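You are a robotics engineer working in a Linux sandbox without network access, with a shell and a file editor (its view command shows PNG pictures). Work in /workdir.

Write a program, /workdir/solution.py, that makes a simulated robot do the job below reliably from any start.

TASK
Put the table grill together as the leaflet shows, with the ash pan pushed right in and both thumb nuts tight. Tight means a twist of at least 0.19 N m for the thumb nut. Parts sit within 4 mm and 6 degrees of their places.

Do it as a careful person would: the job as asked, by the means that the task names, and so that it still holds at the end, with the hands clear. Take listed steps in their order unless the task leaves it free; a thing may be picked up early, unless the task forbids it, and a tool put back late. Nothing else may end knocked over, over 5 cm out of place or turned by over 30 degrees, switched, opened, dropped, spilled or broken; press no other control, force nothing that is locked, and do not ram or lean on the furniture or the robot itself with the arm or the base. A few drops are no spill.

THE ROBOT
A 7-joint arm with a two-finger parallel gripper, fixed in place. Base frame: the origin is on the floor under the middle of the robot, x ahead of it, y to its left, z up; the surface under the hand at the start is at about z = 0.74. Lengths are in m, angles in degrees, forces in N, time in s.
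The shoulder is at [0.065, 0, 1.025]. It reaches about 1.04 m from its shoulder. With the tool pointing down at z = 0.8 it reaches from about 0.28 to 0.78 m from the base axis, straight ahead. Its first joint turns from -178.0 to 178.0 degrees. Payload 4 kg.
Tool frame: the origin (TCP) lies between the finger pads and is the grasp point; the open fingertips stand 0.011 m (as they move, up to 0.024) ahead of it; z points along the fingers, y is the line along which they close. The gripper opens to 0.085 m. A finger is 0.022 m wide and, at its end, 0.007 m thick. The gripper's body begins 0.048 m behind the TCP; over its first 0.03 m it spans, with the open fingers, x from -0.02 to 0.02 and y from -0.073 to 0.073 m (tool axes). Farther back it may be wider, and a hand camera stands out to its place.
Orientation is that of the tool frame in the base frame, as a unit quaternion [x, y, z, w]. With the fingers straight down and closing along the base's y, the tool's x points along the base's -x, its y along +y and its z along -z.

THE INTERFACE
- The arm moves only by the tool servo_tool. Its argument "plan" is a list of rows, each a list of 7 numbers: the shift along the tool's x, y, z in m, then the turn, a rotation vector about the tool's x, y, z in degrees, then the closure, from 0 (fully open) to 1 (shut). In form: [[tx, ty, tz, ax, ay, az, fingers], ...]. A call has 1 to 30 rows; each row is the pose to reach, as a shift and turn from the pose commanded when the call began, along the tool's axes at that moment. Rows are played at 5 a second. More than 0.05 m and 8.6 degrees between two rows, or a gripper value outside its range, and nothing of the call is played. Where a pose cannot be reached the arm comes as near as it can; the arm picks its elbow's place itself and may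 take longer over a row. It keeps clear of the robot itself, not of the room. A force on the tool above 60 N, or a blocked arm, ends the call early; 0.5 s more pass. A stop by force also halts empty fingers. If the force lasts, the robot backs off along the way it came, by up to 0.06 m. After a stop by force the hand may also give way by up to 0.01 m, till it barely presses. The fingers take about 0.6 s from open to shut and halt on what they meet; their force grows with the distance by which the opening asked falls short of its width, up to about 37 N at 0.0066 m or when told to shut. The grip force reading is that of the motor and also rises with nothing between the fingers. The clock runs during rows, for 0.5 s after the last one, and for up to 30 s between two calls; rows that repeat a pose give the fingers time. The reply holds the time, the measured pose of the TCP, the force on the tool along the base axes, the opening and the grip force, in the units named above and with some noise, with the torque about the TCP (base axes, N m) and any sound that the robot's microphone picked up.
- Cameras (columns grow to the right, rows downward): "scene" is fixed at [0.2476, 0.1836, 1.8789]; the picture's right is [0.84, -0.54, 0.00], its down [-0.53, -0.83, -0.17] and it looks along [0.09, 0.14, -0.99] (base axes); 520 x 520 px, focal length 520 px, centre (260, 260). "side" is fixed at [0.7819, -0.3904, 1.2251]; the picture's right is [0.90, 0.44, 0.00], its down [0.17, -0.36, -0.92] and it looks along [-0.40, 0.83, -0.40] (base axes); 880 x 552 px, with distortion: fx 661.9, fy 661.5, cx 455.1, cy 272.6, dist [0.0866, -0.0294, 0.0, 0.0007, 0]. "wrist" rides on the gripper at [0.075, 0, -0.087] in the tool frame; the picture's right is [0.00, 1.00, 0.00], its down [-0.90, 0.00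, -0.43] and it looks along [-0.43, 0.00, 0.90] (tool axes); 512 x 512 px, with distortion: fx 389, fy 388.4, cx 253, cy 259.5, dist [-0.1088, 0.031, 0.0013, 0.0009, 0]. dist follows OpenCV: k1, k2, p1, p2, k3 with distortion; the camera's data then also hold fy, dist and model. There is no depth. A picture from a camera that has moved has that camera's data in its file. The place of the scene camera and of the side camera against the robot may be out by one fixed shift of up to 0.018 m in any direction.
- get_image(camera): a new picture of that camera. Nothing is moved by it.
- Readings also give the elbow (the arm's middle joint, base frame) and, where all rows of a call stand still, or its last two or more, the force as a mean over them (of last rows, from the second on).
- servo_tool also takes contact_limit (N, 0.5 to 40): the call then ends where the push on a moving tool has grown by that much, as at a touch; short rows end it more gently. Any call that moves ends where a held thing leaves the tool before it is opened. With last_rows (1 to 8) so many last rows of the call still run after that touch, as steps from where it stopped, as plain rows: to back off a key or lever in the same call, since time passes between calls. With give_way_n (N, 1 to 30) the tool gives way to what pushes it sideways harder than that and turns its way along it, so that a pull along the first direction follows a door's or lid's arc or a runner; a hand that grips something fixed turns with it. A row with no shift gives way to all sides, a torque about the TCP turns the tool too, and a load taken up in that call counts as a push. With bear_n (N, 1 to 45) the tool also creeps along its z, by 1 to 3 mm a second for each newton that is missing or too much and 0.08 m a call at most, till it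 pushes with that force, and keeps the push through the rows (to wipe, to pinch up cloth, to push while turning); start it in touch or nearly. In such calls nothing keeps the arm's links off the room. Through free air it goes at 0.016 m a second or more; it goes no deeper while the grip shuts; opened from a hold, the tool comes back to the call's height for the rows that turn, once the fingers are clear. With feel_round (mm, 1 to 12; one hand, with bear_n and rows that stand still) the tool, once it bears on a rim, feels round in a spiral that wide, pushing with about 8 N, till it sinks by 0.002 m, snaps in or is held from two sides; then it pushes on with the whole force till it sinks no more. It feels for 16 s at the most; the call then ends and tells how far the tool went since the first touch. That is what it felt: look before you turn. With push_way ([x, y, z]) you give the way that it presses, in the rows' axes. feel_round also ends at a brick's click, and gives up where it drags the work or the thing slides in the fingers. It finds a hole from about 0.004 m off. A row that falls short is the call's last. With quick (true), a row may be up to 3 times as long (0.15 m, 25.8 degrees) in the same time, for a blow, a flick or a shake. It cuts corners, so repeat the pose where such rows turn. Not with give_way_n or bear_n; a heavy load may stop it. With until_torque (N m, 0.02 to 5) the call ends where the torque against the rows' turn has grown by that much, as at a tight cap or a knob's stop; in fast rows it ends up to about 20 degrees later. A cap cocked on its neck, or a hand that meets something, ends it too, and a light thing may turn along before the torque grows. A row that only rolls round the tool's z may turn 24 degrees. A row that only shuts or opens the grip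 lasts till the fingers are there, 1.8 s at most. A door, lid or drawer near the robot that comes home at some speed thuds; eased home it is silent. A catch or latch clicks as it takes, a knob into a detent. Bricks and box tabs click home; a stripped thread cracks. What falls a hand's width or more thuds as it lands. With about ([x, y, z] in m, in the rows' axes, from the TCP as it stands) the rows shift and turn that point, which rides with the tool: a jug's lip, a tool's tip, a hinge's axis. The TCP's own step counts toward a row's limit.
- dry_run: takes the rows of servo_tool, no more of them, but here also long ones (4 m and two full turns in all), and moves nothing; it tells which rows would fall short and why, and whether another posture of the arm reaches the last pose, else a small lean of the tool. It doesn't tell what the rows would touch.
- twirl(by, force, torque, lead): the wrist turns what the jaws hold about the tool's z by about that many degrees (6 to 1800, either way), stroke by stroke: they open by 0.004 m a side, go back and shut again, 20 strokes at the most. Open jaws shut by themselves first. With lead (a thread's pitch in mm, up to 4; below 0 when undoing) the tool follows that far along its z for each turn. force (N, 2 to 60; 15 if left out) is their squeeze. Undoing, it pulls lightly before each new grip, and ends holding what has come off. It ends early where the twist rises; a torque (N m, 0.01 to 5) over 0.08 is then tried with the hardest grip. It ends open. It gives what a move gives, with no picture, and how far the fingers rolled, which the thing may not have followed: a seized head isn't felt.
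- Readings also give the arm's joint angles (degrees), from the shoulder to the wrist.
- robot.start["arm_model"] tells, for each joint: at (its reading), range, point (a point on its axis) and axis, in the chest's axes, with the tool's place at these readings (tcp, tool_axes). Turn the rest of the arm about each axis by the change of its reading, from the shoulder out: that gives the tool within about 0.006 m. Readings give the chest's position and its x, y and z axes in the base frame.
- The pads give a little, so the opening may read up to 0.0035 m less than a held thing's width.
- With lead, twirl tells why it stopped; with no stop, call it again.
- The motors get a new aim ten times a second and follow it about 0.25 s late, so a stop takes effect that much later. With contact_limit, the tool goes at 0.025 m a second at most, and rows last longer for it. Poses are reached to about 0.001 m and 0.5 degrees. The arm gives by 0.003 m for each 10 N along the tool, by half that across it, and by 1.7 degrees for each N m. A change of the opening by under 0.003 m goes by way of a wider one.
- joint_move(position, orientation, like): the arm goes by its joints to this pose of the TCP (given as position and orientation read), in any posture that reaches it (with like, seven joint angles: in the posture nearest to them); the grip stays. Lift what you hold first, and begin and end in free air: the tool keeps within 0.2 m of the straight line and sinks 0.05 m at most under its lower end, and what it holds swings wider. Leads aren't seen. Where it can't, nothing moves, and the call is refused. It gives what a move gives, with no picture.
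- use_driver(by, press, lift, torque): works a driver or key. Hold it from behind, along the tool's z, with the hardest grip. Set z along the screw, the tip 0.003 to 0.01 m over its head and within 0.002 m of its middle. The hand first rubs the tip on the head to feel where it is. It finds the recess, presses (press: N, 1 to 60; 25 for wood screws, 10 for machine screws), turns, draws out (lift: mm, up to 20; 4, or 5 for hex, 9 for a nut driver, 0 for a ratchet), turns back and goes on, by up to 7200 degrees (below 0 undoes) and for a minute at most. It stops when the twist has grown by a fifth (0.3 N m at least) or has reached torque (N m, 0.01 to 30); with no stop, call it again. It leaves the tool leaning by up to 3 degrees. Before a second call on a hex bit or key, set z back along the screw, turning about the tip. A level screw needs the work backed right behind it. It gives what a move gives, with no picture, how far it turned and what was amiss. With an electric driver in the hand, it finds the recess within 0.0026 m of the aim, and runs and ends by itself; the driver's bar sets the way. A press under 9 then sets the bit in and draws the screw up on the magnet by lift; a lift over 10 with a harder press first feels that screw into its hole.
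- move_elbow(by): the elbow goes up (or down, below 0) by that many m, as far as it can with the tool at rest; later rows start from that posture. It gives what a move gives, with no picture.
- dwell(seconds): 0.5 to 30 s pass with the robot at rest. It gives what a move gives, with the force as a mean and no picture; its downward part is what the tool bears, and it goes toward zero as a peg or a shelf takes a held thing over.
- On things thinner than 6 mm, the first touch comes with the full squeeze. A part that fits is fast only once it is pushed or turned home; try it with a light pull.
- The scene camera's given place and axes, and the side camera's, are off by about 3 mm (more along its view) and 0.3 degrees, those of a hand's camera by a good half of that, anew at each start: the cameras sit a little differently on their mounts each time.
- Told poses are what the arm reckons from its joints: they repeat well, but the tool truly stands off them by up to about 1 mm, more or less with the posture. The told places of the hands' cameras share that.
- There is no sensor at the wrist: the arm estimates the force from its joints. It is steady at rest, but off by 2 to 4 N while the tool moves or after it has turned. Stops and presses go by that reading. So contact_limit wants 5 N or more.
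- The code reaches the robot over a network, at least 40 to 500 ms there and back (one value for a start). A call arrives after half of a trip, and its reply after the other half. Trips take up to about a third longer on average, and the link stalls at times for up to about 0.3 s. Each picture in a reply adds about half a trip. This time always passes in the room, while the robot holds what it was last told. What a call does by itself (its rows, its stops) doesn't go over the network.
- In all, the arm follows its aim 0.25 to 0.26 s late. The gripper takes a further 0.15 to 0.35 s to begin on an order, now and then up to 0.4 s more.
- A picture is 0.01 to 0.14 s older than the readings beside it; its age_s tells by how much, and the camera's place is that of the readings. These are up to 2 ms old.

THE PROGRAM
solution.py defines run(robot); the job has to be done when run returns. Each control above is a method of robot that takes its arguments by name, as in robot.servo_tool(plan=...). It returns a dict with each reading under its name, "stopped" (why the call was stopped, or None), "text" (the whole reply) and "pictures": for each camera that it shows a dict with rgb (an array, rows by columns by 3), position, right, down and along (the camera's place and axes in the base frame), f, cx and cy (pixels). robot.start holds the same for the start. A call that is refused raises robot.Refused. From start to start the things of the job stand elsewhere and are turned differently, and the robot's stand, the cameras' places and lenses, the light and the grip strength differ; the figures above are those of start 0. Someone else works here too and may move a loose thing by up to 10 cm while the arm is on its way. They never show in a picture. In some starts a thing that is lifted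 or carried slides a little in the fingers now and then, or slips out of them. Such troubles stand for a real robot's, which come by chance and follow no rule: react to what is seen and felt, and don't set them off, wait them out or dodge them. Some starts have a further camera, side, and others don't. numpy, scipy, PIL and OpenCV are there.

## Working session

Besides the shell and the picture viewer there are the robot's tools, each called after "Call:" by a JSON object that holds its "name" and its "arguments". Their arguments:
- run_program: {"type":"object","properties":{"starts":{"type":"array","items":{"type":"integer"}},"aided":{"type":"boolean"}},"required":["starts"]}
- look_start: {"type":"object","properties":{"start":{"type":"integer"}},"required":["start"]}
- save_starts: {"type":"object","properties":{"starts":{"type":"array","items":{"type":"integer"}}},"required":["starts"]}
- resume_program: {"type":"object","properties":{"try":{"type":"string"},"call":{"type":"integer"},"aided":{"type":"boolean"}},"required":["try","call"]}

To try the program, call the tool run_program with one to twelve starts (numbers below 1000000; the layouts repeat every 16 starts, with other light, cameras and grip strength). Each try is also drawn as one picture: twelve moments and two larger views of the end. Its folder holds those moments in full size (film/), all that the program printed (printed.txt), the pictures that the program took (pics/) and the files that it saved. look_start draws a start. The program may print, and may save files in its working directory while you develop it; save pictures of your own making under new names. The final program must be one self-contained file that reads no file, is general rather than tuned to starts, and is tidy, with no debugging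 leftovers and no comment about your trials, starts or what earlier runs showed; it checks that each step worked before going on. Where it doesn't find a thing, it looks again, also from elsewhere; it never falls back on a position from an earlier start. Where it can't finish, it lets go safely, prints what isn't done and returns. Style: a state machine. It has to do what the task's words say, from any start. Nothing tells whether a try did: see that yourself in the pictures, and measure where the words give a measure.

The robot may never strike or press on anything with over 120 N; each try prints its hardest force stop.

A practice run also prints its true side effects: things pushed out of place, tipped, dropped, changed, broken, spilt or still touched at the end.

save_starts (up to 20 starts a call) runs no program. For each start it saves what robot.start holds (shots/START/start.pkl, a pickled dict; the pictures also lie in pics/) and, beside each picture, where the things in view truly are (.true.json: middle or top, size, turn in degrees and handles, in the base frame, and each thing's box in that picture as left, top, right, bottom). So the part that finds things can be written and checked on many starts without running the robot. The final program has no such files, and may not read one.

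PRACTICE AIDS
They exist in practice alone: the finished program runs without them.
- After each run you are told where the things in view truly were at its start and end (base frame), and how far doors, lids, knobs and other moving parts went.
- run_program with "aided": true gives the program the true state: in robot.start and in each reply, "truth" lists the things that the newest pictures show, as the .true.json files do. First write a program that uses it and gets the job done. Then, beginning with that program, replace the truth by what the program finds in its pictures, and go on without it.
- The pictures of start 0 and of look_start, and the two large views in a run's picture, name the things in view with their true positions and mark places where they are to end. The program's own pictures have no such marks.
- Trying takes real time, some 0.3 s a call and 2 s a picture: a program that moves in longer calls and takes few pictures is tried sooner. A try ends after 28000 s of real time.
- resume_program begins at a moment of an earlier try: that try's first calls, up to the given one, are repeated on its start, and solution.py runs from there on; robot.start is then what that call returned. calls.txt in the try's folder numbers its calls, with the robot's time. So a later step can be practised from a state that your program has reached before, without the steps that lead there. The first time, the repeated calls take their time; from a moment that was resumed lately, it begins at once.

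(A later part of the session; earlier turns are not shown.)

View /tmp/m0.png

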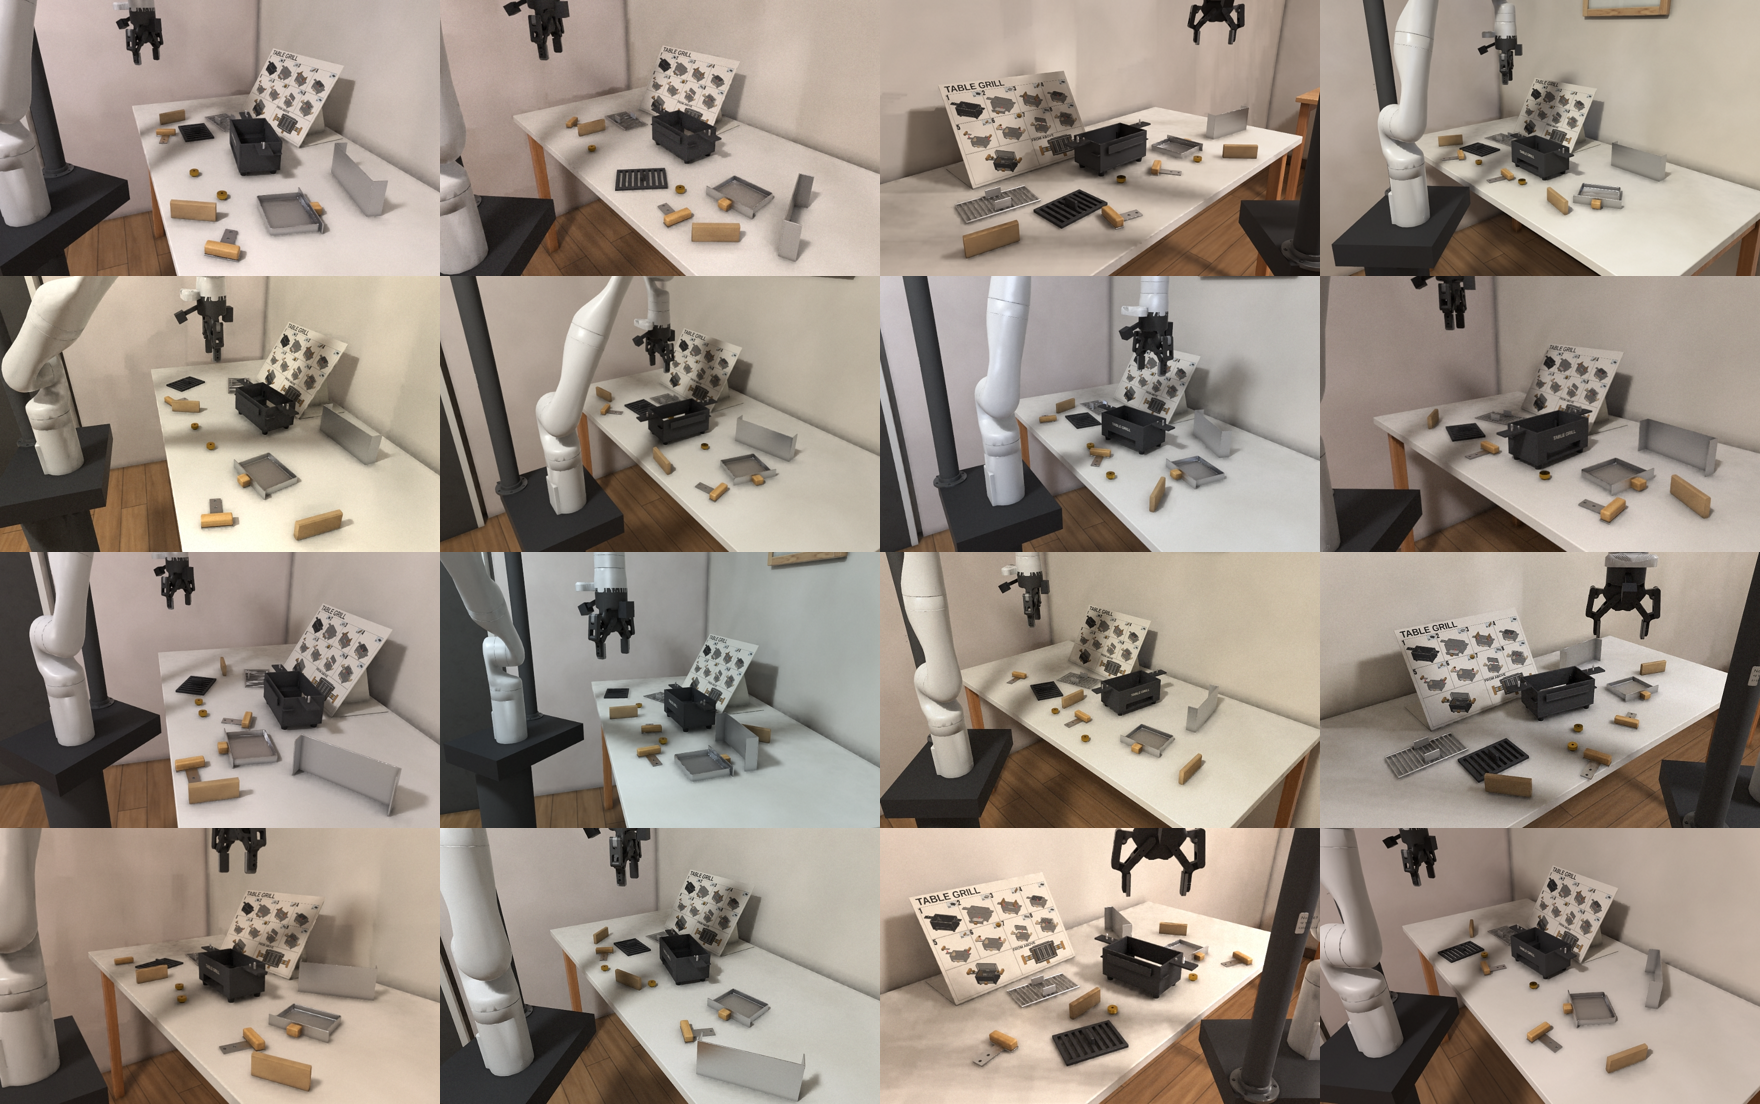

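```bash
cd /workdir && cat > dev/explib.py <<'E'
import numpy as np, time, pickle, json
from scipy.spatial.transform import Rotation as Rot
from PIL import Image
CAM_P=np.array([0.075,0,-0.087])
CAM_R=np.array([[0,1,0],[-0.9034,0,-0.4287],[-0.4287,0,0.9034]]).T
def unit(v):
    v=np.array(v,float); return v/np.linalg.norm(v)
def down(yaw):
    a=np.radians(yaw); x=np.array([np.cos(a),np.sin(a),0]); z=np.array([0,0,-1.]); return np.c_[x,np.cross(z,x),z]
class Arm:
    def __init__(s,robot):
        s.r=robot; s.take(robot.start); s.g=0.0
    def take(s,r):
        s.last=r; s.p=np.array(r['position']); s.R=Rot.from_quat(r['orientation']).as_matrix(); return r
    def rows(s,p,R,g,step=0.04,ang=8):
        d=s.R.T@(np.array(p)-s.p); rv=np.degrees(Rot.from_matrix(s.R.T@R).as_rotvec())
        n=int(max(1,np.ceil(np.linalg.norm(d)/step),np.ceil(np.linalg.norm(rv)/ang)))
        return [[*(d*k/n),*(rv*k/n),g] for k in range(1,n+1)]
    def go(s,p,R=None,g=None,step=0.04,ang=8,**kw):
        if R is None: R=s.R
        if g is not None: s.g=g
        while True:
            rows=s.rows(p,R,s.g,step,ang)
            r=s.take(s.r.servo_tool(plan=[[float(v) for v in x] for x in rows[:30]],**kw))
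            if len(rows)<=30 or r['stopped']: break
        print('go',np.round(p,4),'err mm',np.round((s.p-p)*1e3,1),'deg',round(np.degrees(Rot.from_matrix(s.R.T@R).magnitude()),2),r['stopped'],r['joint angles'],r['wrist_force'],r['width'],r['time_s'])
        return r
    def campose(s,target,along,dist,up=(0,0,1)):
        a=unit(along); right=unit(np.cross(a,up)); dn=np.cross(a,right)
        R=np.c_[right,dn,a]@CAM_R.T
        return np.array(target)-a*dist-R@CAM_P,R
    def pic(s,cam='wrist'):
        return s.r.get_image(camera=cam)['pictures'][cam]
E
cat dev/explib.py > solution.py; cat >> solution.py <<'E'
def run(robot):
    A=Arm(robot)
    print(robot.start.get('truth'))
    bl=np.array([0.235,0.887,0.745]); br=np.array([0.563,0.632,0.745])
    u=unit(br-bl); back=np.cross([0,0,1],u)
    v=unit(back*np.cos(np.radians(60))+np.array([0,0,1])*np.sin(np.radians(60)))
    n=np.cross(u,v)
    r=A.go(A.p+[0,0,0.08]); print(r.keys(), r['text'])
    look=unit(back*0.7-np.array([0,0,0.7]))
    p,R=A.campose(bl+u*0.21+v*0.15,look,0.42); A.go(p,R); A.pic()
    for h in (0.23,0.15,0.07):
        for w in (0.06,0.16,0.26,0.36):
            p,R=A.campose(bl+u*w+v*h,look,0.2 if h>0.1 else 0.27); A.go(p,R); A.pic()
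E
```

```text
(no output)
```

Call:
{"name": "run_program", "arguments": {"starts": [0], "aided": true}}

```text
start 0: the program ran to its end; ended at 34 s after 27 calls; force stops 0; side effects: none; picture: runs/002_start0/film.png
truly, at the start (base frame, m): grill fire box middle [0.439, 0.482, 0.801], turned -57.0 degrees; ash pan middle [0.621, 0.26, 0.754], turned 125.0 degrees; coal grate middle [0.156, 0.596, 0.753], turned -46.0 degrees; cooking grid middle [0.21, 0.745, 0.754], turned -36.0 degrees; wind shield middle [0.738, 0.431, 0.787], turned 121.0 degrees; fire brick middle [0.015, 0.653, 0.763], turned 148.0 degrees; grill handle middle [0.085, 0.501, 0.752], turned 117.0 degrees; fire brick middle [0.42, 0.148, 0.763], turned -72.0 degrees; grill handle middle [0.526, 0.104, 0.752], turned -79.0 degrees; thumb nut middle [0.318, 0.319, 0.748], turned -144.0 degrees; thumb nut middle [0.442, 0.25, 0.748], turned -138.0 degrees
truly, at the end (base frame, m): grill fire box middle [0.439, 0.482, 0.801], turned -57.0 degrees; ash pan middle [0.621, 0.26, 0.754], turned 125.0 degrees; coal grate middle [0.156, 0.596, 0.753], turned -46.0 degrees; cooking grid middle [0.21, 0.745, 0.754], turned -36.0 degrees; wind shield middle [0.738, 0.431, 0.787], turned 121.0 degrees; fire brick middle [0.015, 0.653, 0.763], turned 148.0 degrees; grill handle middle [0.085, 0.501, 0.752], turned 117.0 degrees; fire brick middle [0.42, 0.148, 0.763], turned -72.0 degrees; grill handle middle [0.526, 0.104, 0.752], turned -79.0 degrees; thumb nut middle [0.318, 0.319, 0.748], turned -144.0 degrees; thumb nut middle [0.442, 0.25, 0.748], turned -138.0 degrees; table grill leaflet middle [0.439, 0.834, 0.873], turned -39.0 degrees
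.0, 92.1] [0.0, 0.7, 0.1] 0.0853 1.3
dict_keys(['stopped', 'text', 'time_s', 'position', 'orientation', 'wrist_force', 'wrist_torque', 'width', 'gripper_force', 'joint angles', 'elbow', "joints allow a turn about the tool's z of", 'chest position', 'chest axes', 'truth', 'pictures']) time_s: 1.3
position: [0.081, 0.4523, 1.1141]
orientation: [0.0, 1.0, 0.002, 0.0]
wrist_force: [0.0, 0.7, 0.1]
wrist_torque: [-0.3, 0.16, -0.04]
width: 0.0853
gripper_force: 0.1
joint angles: [85.3, 19.2, -2.8, 70.7, 0.9, 90.0, 92.1]
elbow: [0.0769, 0.1371, 1.422]
joints allow a turn about the tool's z of: [110.0, -90.0]
chest position: [-0.0, -0.0003, 1.0249]
chest axes: [[1.0, 0.0, 0.0], [0.0, 1.0, 0.0], [0.0, 0.0, 1.0]]
go [0.2994 0.6277 1.072 ] err mm [-0.1  0.1 -0.7] deg 0.13 None [67.2, 27.7, -19.3, 109.7, -54.1, -42.5, 43.4] [4.2, 1.3, 2.7] 0.0853 5.6
go [0.301  0.8741 0.9858] err mm [ 0.3 -0.5 -0.4] deg 0.28 None [78.1, 61.8, -15.9, 55.8, -73.8, -37.9, 73.2] [3.4, -0.3, 3.1] 0.0853 8.2
go [0.3799 0.8128 0.9858] err mm [-0.2  0.1 -0.4] deg 0.2 None [69.4, 55.5, -14.2, 70.3, -58.3, -33.0, 56.7] [4.1, 0.9, 2.8] 0.0853 10.1
go [0.4589 0.7514 0.9858] err mm [ 0.3  0.7 -0.7] deg 0.2 None [58.1, 52.2, -16.6, 78.9, -41.8, -30.1, 44.8] [4.1, 2.0, 3.8] 0.0853 12.6
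go [0.5378 0.69   0.9858] err mm [0.5 0.5 0.6] deg 0.15 None [44.0, 51.5, -23.1, 83.0, -26.4, -27.7, 38.6] [3.1, 0.8, 4.5] 0.0853 14.6
go [0.2764 0.8426 0.9165] err mm [ 0.5 -0.3 -0.8] deg 0.2 None [77.9, 64.0, -18.4, 67.2, -58.4, -45.1, 55.2] [4.7, 1.3, 2.0] 0.0853 17.3
go [0.3554 0.7812 0.9165] err mm [-0.3  0.  -0.1] deg 0.09 None [68.3, 58.8, -17.7, 80.7, -44.2, -43.2, 42.3] [3.5, 1.5, 1.7] 0.0853 19.2
go [0.4343 0.7198 0.9165] err mm [ 0.2 -0.   0.3] deg 0.24 None [56.5, 56.1, -19.8, 89.1, -29.9, -42.3, 34.0] [4.1, 1.1, 2.5] 0.0853 21.1
go [0.5133 0.6584 0.9165] err mm [-0.4 -0.1  1.2] deg 0.52 None [44.6, 54.9, -21.1, 93.2, -16.3, -40.0, 27.8] [3.1, 2.8, 3.5] 0.0853 23.2
go [0.2215 0.7719 0.8967] err mm [ 1.4 -0.1  1.4] deg 0.51 None [78.8, 59.7, -22.5, 85.4, -52.5, -56.8, 43.8] [3.3, 1.4, 2.0] 0.0853 26.7
go [0.3005 0.7105 0.8967] err mm [-2.4  1.3 -1.8] deg 0.23 None [69.7, 55.8, -20.8, 98.2, -40.2, -56.9, 32.8] [4.3, 0.3, 3.2] 0.0853 29.2
go [0.3794 0.6491 0.8967] err mm [ 0.3 -1.   0.7] deg 0.2 None [57.8, 53.0, -20.3, 107.3, -26.8, -56.7, 25.5] [4.6, 1.4, 1.9] 0.0853 31.1
go [0.4584 0.5878 0.8967] err mm [ 0.  -0.1 -0.6] deg 0.2 None [45.3, 51.8, -19.1, 111.6, -12.1, -54.7, 19.4] [2.2, 1.6, 2.3] 0.0853 33.0
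```

```bash
cd /workdir && ls runs/002_start0 runs/002_start0/*/; cat runs/002_start0/calls.txt | head; python3 -c "
from PIL import Image
import glob
f=sorted(glob.glob('runs/002_start0/pics/*wrist.png'));print(f)
"
```

```text
runs/002_start0:
calls.txt
film
film.png
pics
printed.txt
solution.py

runs/002_start0/film/:
00_0s.png
01_6s.png
02_6s.png
03_13s.png
04_13s.png
05_19s.png
06_19s.png
07_27s.png
08_27s.png
09_33s.png
10_33s.png
11_34s.png

runs/002_start0/pics/:
000_scene.json
000_scene.png
000_side.json
000_side.png
000_wrist.json
000_wrist.png
004_wrist.json
004_wrist.png
006_wrist.json
006_wrist.png
008_wrist.json
008_wrist.png
011_wrist.json
011_wrist.png
013_wrist.json
013_wrist.png
015_wrist.json
015_wrist.png
018_wrist.json
018_wrist.png
020_wrist.json
020_wrist.png
022_wrist.json
022_wrist.png
025_wrist.json
025_wrist.png
027_wrist.json
027_wrist.png
029_wrist.json
029_wrist.png
032_wrist.json
032_wrist.png
1 1.3 s servo_tool
2 5.6 s servo_tool
3 5.9 s get_image
4 8.2 s servo_tool
5 8.5 s get_image
6 10.1 s servo_tool
7 10.4 s get_image
8 12.6 s servo_tool
9 12.9 s get_image
10 14.6 s servo_tool
['runs/002_start0/pics/000_wrist.png', 'runs/002_start0/pics/004_wrist.png', 'runs/002_start0/pics/006_wrist.png', 'runs/002_start0/pics/008_wrist.png', 'runs/002_start0/pics/011_wrist.png', 'runs/002_start0/pics/013_wrist.png', 'runs/002_start0/pics/015_wrist.png', 'runs/002_start0/pics/018_wrist.png', 'runs/002_start0/pics/020_wrist.png', 'runs/002_start0/pics/022_wrist.png', 'runs/002_start0/pics/025_wrist.png', 'runs/002_start0/pics/027_wrist.png', 'runs/002_start0/pics/029_wrist.png', 'runs/002_start0/pics/032_wrist.png']
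```

View /workdir/runs/002_start0/film.png

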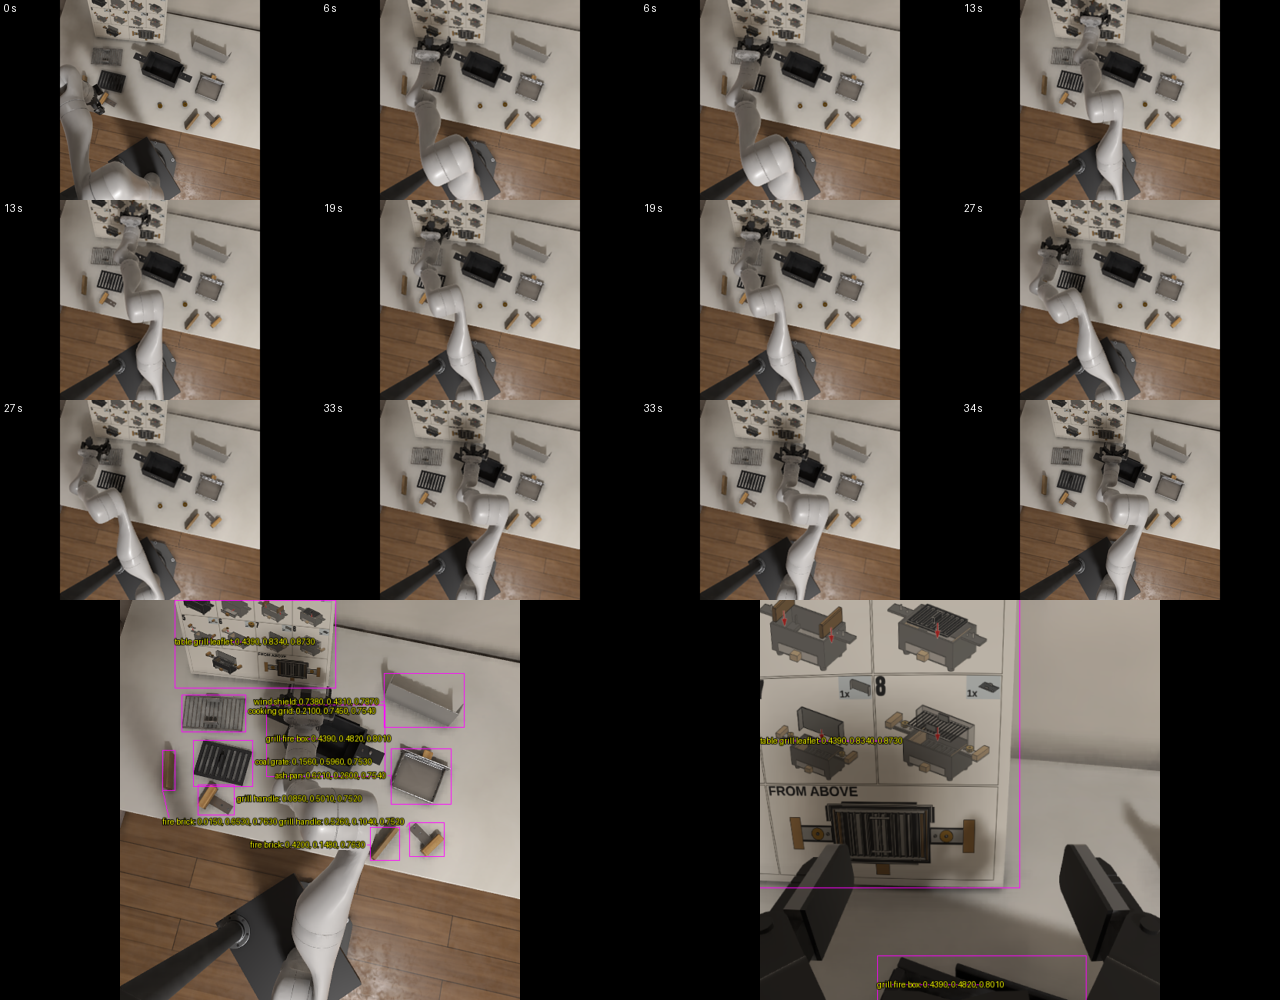

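```bash
cd /workdir && python3 -c "
from PIL import Image, ImageOps
import glob
f=sorted(glob.glob('runs/002_start0/pics/*wrist.png'))[2:]
def m(fs,out,n=2):
    W=Image.new('RGB',(900*n,700*((len(fs)+n-1)//n)))
    for i,x in enumerate(fs):
        W.paste(ImageOps.autocontrast(Image.open(x).crop((0,20,512,418))).resize((900,700),Image.LANCZOS),(900*(i%n),700*(i//n)))
    W.save(out)
m([f[0],f[2],f[4],f[6]],'/tmp/m0.png')
m([f[3],f[7],f[8],f[10]],'/tmp/m1.png')
"
```

```text
(no output)
```

View /tmp/m0.png

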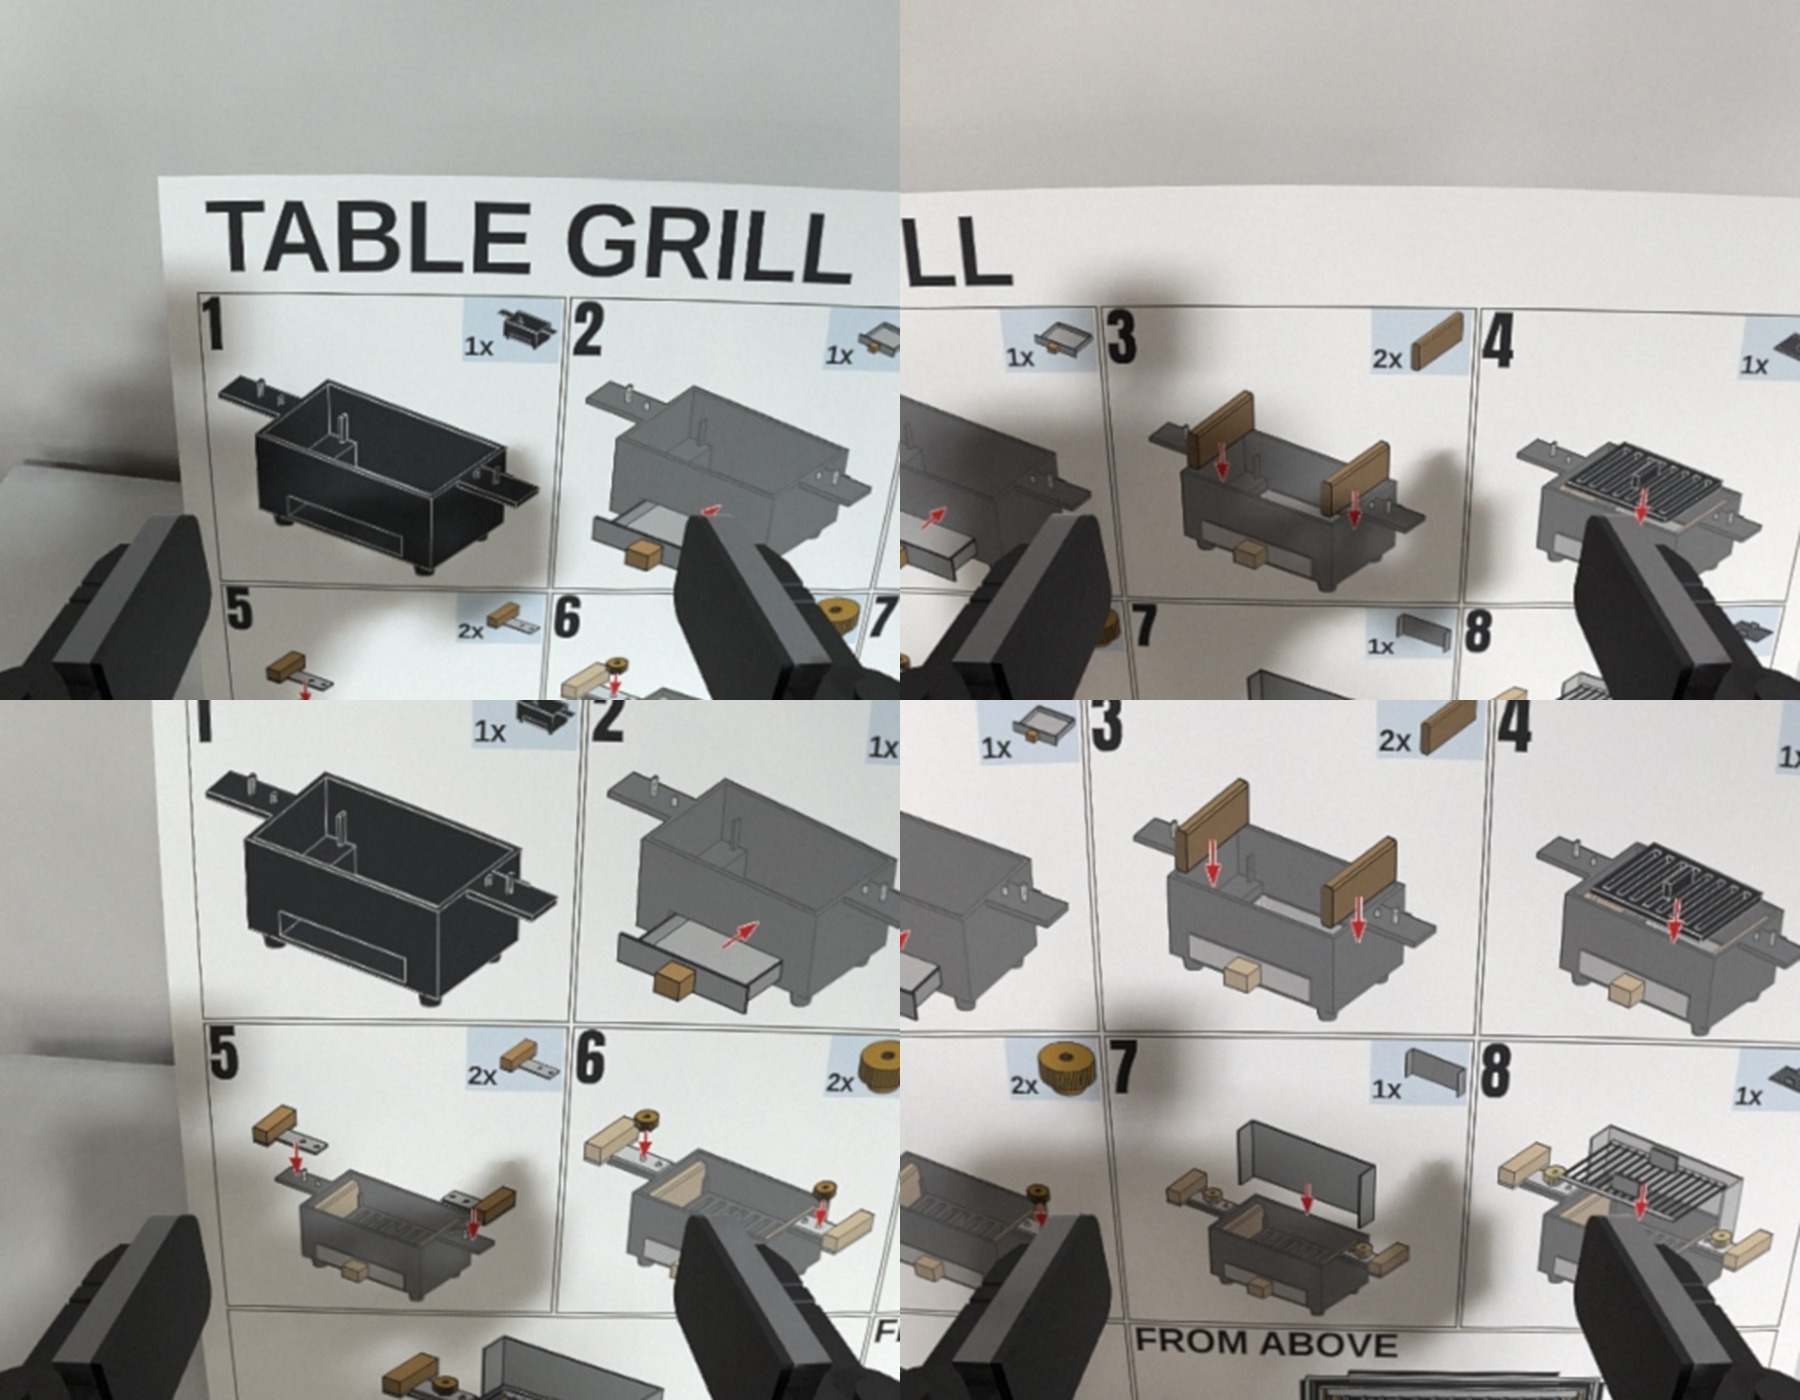

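View /tmp/m1.png

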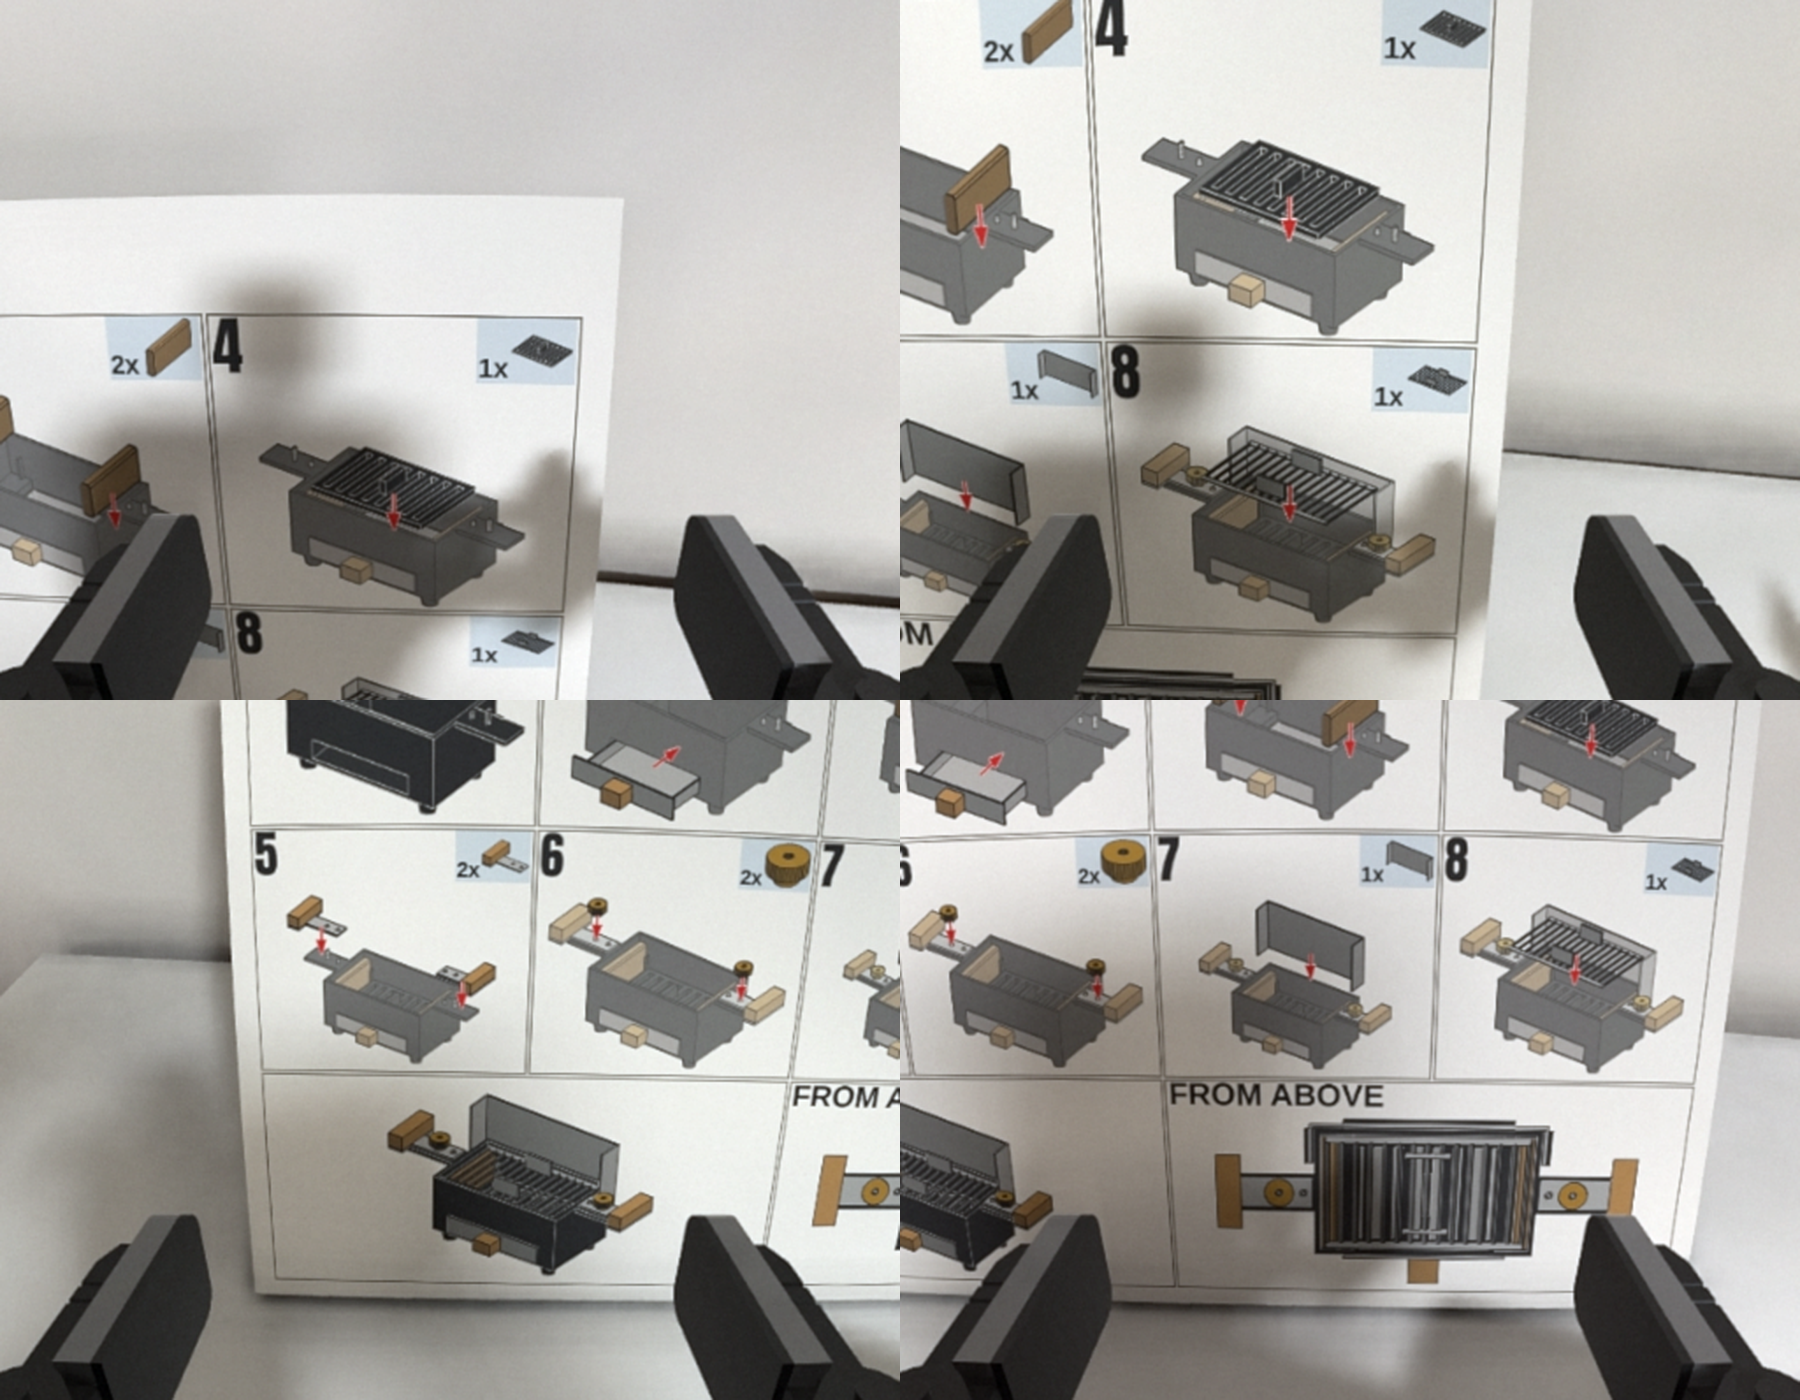

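```bash
cd /workdir && cat >> dev/explib.py <<'E'
SH=np.array([0.065,0,1.025])
def wrap(a): return (a+180)%360-180
def azim(p): return np.degrees(np.arctan2(p[1],p[0]-SH[0]))
def split(R):
    z=R[:,2]; ax=np.cross([0,0,-1.],z); s=np.linalg.norm(ax)
    lean=ax/s*np.arctan2(s,-z[2]) if s>1e-9 else np.zeros(3)
    x=Rot.from_rotvec(-lean).apply(R[:,0]); return np.degrees(np.arctan2(x[1],x[0])),lean
def travel(A,p,R,zsafe=None,g=None):
    if g is not None: A.g=g
    y0,l0=split(A.R); y1,l1=split(R); a0,a1=azim(A.p),azim(p)
    q7=A.last['joint angles'][6]
    r0=wrap(y0-a0); r0+=360*round((q7-r0)/360); r1=wrap(y1-a1)
    y0=a0+r0;y1=a1+r1
    p0=A.p.copy(); p=np.array(p,float)
    rad0,rad1=np.hypot(*(p0-SH)[:2]),np.hypot(*(p-SH)[:2])
    poses=[]
    h=max(p0[2],p[2],zsafe or 0)
    n=int(np.ceil((h-p0[2])/0.04))
    poses+=[(p0+[0,0,(h-p0[2])*k/n],A.R) for k in range(1,n+1)]
    n=int(max(1,np.ceil((abs(y1-y0)+np.degrees(np.linalg.norm(l1-l0)))/8),np.ceil(np.hypot(np.radians(a1-a0)*max(rad0,rad1),rad1-rad0)/0.04)))
    for k in range(1,n+1):
        t=k/n; a=np.radians(a0+(a1-a0)*t); r=rad0+(rad1-rad0)*t
        poses.append((np.array([SH[0]+r*np.cos(a),r*np.sin(a),h]),Rot.from_rotvec(l0+(l1-l0)*t).as_matrix()@down(y0+(y1-y0)*t)))
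    n=int(np.ceil((h-p[2])/0.04))
    poses+=[(np.array([p[0],p[1],h+(p[2]-h)*k/n]),R) for k in range(1,n+1)]
    poses.append(poses[-1])
    for i in range(0,len(poses),30):
        rows=[[float(v) for v in (*(A.R.T@(q-A.p)),*np.degrees(Rot.from_matrix(A.R.T@Q).as_rotvec()),A.g)] for q,Q in poses[i:i+30]]
        r=A.take(A.r.servo_tool(plan=rows))
        if r['stopped']: break
    print('tr',np.round(p,3),'err',np.round((A.p-p)*1e3,1),round(np.degrees(Rot.from_matrix(A.R.T@R).magnitude()),2),r['stopped'],r['joint angles'],r.get("joints allow a turn about the tool's z of"),r['time_s'])
    return r
def reach(p,R): return np.linalg.norm(np.array(p)-R[:,2]*0.3095-SH)
E
cat dev/explib.py > solution.py; cat >> solution.py <<'E'
def run(robot):
    A=Arm(robot)
    T=robot.start['truth']; T=T['things'] if isinstance(T,dict) else T
    log=[]
    def views(name,c,dist,specs,zsafe=0.95):
        out=[]
        for az,tilt in specs:
            a=np.radians(az); t=np.radians(tilt)
            look=-np.array([np.cos(a)*np.sin(t),np.sin(a)*np.sin(t),np.cos(t)])
            p,R=A.campose(c,look,dist,up=(-np.cos(a),-np.sin(a),0))
            if tilt>=0: 
                p,R=A.campose(c,look,dist,up=(np.cos(a),np.sin(a),0.0001))
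            rel=wrap(split(R)[0]-azim(p))
            if reach(p,R)<0.72 and abs(rel)<168 and np.hypot(*(p-SH)[:2])>0.25: out.append((rel,az,tilt,p,R))
        out.sort(key=lambda x:x[0],reverse=A.last['joint angles'][6]>0)
        for rel,az,tilt,p,R in out:
            travel(A,p,R,zsafe); pic=A.pic(); pic=dict(pic); pic['name']=name; pic['az']=az; pic['tilt']=tilt; pic['tcp']=A.p; pic['R']=A.R; log.append(pic)
    def get(n,i=0): return [t for t in T if t['name']==n][i]
    b=get('grill fire box'); c=np.array(b['centre']); y=b['yaw']
    views('box',c+[0,0,0.03],0.3,[(y+k*45,t) for k in range(8) for t in (25,)])
    for n,d in (('ash pan',0.24),('coal grate',0.22),('cooking grid',0.24),('wind shield',0.28)):
        b=get(n); c=np.array(b['centre']); y=b['yaw']
        views(n,c,d,[(y+k*45,t) for k in range(8) for t in (25,)])
    pickle.dump(log,open('log.pkl','wb'))
E
python3 - <<'E'
import sys; sys.path.insert(0,'/workdir/dev')
from explib import *
class D: start=dict(position=[0,0,0],orientation=[0,1,0,0])
A=Arm(D)
for up in ((1,0,0),(-1,0,0)):
    t=np.radians(25.4)
    p,R=A.campose([0,0,0],-np.array([np.sin(t),0,np.cos(t)]),0.3,up=up); print(np.round(p,3)); print(np.round(R,2))
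E
```

```text
[0.054 0.    0.184]
[[ 1.  0. -0.]
 [ 0. -1.  0.]
 [-0.  0. -1.]]
[0.109 0.    0.158]
[[-0.63  0.   -0.77]
 [ 0.    1.    0.  ]
 [ 0.77  0.   -0.63]]
```

```bash
cd /workdir && cat dev/explib.py > solution.py; cat >> solution.py <<'E'
def run(robot):
    A=Arm(robot)
    T=robot.start['truth']; T=T['things'] if isinstance(T,dict) else T
    log=[]
    bl=np.array([0.235,0.887,0.745]); br=np.array([0.563,0.632,0.745])
    u=unit(br-bl); back=np.cross([0,0,1],u); v=back*0.5+np.array([0,0,0.866]); n=np.cross(u,v)
    def clear(p,R):
        for q in (p+R@[0,.06,0],p+R@[0,-.06,0],p+R@[0.1,0,-0.09],p+R@[0,0.07,-0.07],p+R@[0,-0.07,-0.07]):
            if (q-bl)@n<0.03 and -0.05<(q-bl)@u<0.47 and q[2]<1.04: return False
        return True
    def views(name,c,dist,specs,zsafe=0.97,zmin=0.83):
        out=[]
        for az,tilt in specs:
            a=np.radians(az); t=np.radians(tilt)
            look=-np.array([np.cos(a)*np.sin(t),np.sin(a)*np.sin(t),np.cos(t)])
            d=dist
            while True:
                p,R=A.campose(c,look,d,up=(np.cos(a),np.sin(a),0.0))
                zm=0.89 if np.hypot(p[0]-.439,p[1]-.482)<0.24 else zmin
                if np.hypot(p[0]-.738,p[1]-.431)<0.18: zm=max(zm,0.86)
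                if p[2]>zm: break
                d+=0.01
            rel=wrap(split(R)[0]-azim(p))
            if reach(p,R)<0.72 and abs(rel)<168 and np.hypot(*(p-SH)[:2])>0.28 and clear(p,R): out.append((rel,az,tilt,p,R))
        out.sort(key=lambda x:x[0],reverse=A.last['joint angles'][6]>0)
        for rel,az,tilt,p,R in out:
            travel(A,p,R,zsafe); pic=A.pic(); pic=dict(pic); pic['name']=name; pic['az']=az; pic['tilt']=tilt; pic['tcp']=A.p; pic['R']=A.R; log.append(pic)
    def get(n,i=0): return [t for t in T if t['name']==n][i]
    b=get('grill fire box'); c=np.array(b['centre']); y=b['yaw']
    views('box',c+[0,0,0.03],0.3,[(y+k*45,25.4) for k in range(8)]+[(y+k*45,55) for k in range(8)]+[(y-90,0),(y+90,0)])
    ex=np.array([np.cos(np.radians(y)),np.sin(np.radians(y)),0])
    views('stud',c+ex*0.13+[0,0,0.045],0.17,[(y+k*90,25.4) for k in range(4)]+[(y-90,55),(y,55)])
    for n_,i,d in (('ash pan',0,0.24),('wind shield',0,0.28),('grill handle',1,0.17),('thumb nut',1,0.15),('fire brick',1,0.2),('coal grate',0,0.22),('cooking grid',0,0.24)):
        b=get(n_,i); c=np.array(b['centre']); y=b['yaw']
        views(n_,c,d,[(y+k*90+(0 if n_ not in ('wind shield','cooking grid') else 20),25.4) for k in range(4)]+[(y+k*45,55) for k in range(0,8,1 if n_ not in('thumb nut','fire brick') else 3)],zmin=0.8)
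    pickle.dump(log,open('log.pkl','wb'))
E
```

```text
(no output)
```

Call:
{"name": "run_program", "arguments": {"starts": [0], "aided": true}}

```text
start 0: the program ran to its end; ended at 245 s after 112 calls; force stops 0; side effects: none; picture: runs/003_start0/film.png
truly, at the start (base frame, m): grill fire box middle [0.439, 0.482, 0.801], turned -57.0 degrees; ash pan middle [0.621, 0.26, 0.754], turned 125.0 degrees; coal grate middle [0.156, 0.596, 0.753], turned -46.0 degrees; cooking grid middle [0.21, 0.745, 0.754], turned -36.0 degrees; wind shield middle [0.738, 0.431, 0.787], turned 121.0 degrees; fire brick middle [0.015, 0.653, 0.763], turned 148.0 degrees; grill handle middle [0.085, 0.501, 0.752], turned 117.0 degrees; fire brick middle [0.42, 0.148, 0.763], turned -72.0 degrees; grill handle middle [0.526, 0.104, 0.752], turned -79.0 degrees; thumb nut middle [0.318, 0.319, 0.748], turned -144.0 degrees; thumb nut middle [0.442, 0.25, 0.748], turned -138.0 degrees
truly, at the end (base frame, m): grill fire box middle [0.439, 0.482, 0.801], turned -57.0 degrees; ash pan middle [0.621, 0.26, 0.754], turned 125.0 degrees; coal grate middle [0.156, 0.596, 0.753], turned -46.0 degrees; cooking grid middle [0.21, 0.745, 0.754], turned -36.0 degrees; wind shield middle [0.738, 0.431, 0.787], turned 121.0 degrees; fire brick middle [0.015, 0.653, 0.763], turned 148.0 degrees; grill handle middle [0.085, 0.501, 0.752], turned 117.0 degrees; fire brick middle [0.42, 0.148, 0.763], turned -72.0 degrees; grill handle middle [0.526, 0.104, 0.752], turned -79.0 degrees; thumb nut middle [0.318, 0.319, 0.748], turned -144.0 degrees; thumb nut middle [0.442, 0.25, 0.748], turned -138.0 degrees; table grill leaflet middle [0.439, 0.834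, 0.873], turned -39.0 degrees
] err [-0.  -0.2 -0.2] 0.19 None [61.4, 40.4, 46.5, 102.3, -36.1, 53.2, -47.3] [150.0, -310.0] 148.4
tr [0.498 0.247 0.824] err [-0.1 -0.1  0.2] 0.38 None [34.9, 60.9, 31.0, 60.6, -33.9, 94.8, -7.3] [180.0, -230.0] 153.3
tr [0.469 0.274 0.896] err [-0.4  1.3 -0.2] 0.49 None [51.8, 34.8, 28.2, 90.7, -17.9, 59.2, 23.2] [230.0, -220.0] 157.9
tr [0.339 0.364 0.893] err [ 0.2 -0.1  0.7] 0.16 None [78.0, 38.6, 13.8, 89.6, 19.9, 66.8, 55.5] [300.0, -140.0] 163.1
tr [0.418 0.277 0.896] err [ 0.3 -0.  -0.3] 0.45 None [43.5, 28.6, 8.8, 98.6, -5.5, 53.2, 99.8] [330.0, -140.0] 166.1
tr [0.417 0.158 0.857] err [-0.2 -0.  -0.3] 0.35 None [33.7, 25.9, 13.6, 113.8, -9.2, 41.1, 93.6] [330.0, -160.0] 169.2
tr [0.445 0.198 0.839] err [-0.3 -0.3 -0.3] 0.4 None [50.6, 50.9, 26.6, 79.7, -3.8, 78.3, 36.2] [260.0, -190.0] 174.0
tr [0.43  0.151 0.857] err [-0.6 -0.5  0.5] 0.13 None [47.0, 29.4, 35.0, 112.3, -23.5, 45.4, 19.3] [240.0, -240.0] 178.7
tr [0.437 0.095 0.839] err [ 0.7  0.  -0.2] 0.25 None [23.4, 43.1, 46.1, 110.1, -55.9, 73.7, -18.3] [170.0, -310.0] 184.6
tr [0.423 0.138 0.857] err [-0.   0.  -0.6] 0.29 None [59.0, 34.5, 55.7, 114.8, -37.2, 50.5, -54.7] [150.0, -330.0] 188.1
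tr [0.169 0.582 0.865] err [ 2.5  1.2 -0.5] 0.2 None [101.0, 53.8, 48.0, 69.0, -38.8, 73.1, -100.6] [80.0, -330.0] 194.1
tr [0.206 0.544 0.841] err [-0.2  0.5  0.5] 0.12 None [80.5, 45.8, 34.2, 94.5, -65.8, 60.6, -59.4] [120.0, -330.0] 197.7
tr [0.17  0.609 0.865] err [-0.  -0.   0.1] 0.16 None [92.9, 52.9, 30.7, 61.4, -25.6, 71.7, -20.7] [170.0, -230.0] 203.4
tr [0.143 0.61  0.865] err [-0.3 -0.1 -0.5] 0.43 None [88.3, 50.8, 13.6, 61.7, -11.1, 68.9, 58.2] [260.0, -140.0] 208.4
tr [0.084 0.597 0.841] err [ 0.   1.  -0.1] 0.43 None [109.7, 55.0, 16.2, 66.4, 17.7, 66.2, 71.1] [290.0, -120.0] 213.1
tr [0.104 0.546 0.841] err [ 0.2 -0.8  0.4] 0.28 None [100.5, 37.0, 3.3, 105.6, 50.0, 28.5, 82.8] [20.0, -110.0] 218.3
tr [0.142 0.583 0.865] err [-0.4 -0.2 -0.8] 0.11 None [71.8, 48.7, -20.8, 69.1, 17.2, 65.1, 130.8] [350.0, -60.0] 221.8
tr [0.158 0.673 0.853] err [0.5 0.5 0.7] 0.29 None [85.4, 46.3, -6.3, 82.1, 40.8, 33.0, 114.2] [360.0, -70.0] 225.4
tr [0.123 0.731 0.853] err [  1.4  -3.6 116.4] 2.31 None [96.8, 72.1, 0.0, 2.0, 29.8, 101.6, 101.8] [270.0, -70.0] 229.3
tr [0.282 0.693 0.853] err [-0.2 -0.8  0.5] 0.15 None [58.9, 67.0, -4.6, 35.5, -26.0, 75.4, -90.3] [90.0, -280.0] 239.6
tr [0.224 0.658 0.853] err [-0.5  0.1 -0.1] 0.23 None [70.4, 45.1, 1.4, 84.3, -32.7, 28.5, -124.6] [70.0, -360.0] 244.0
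```

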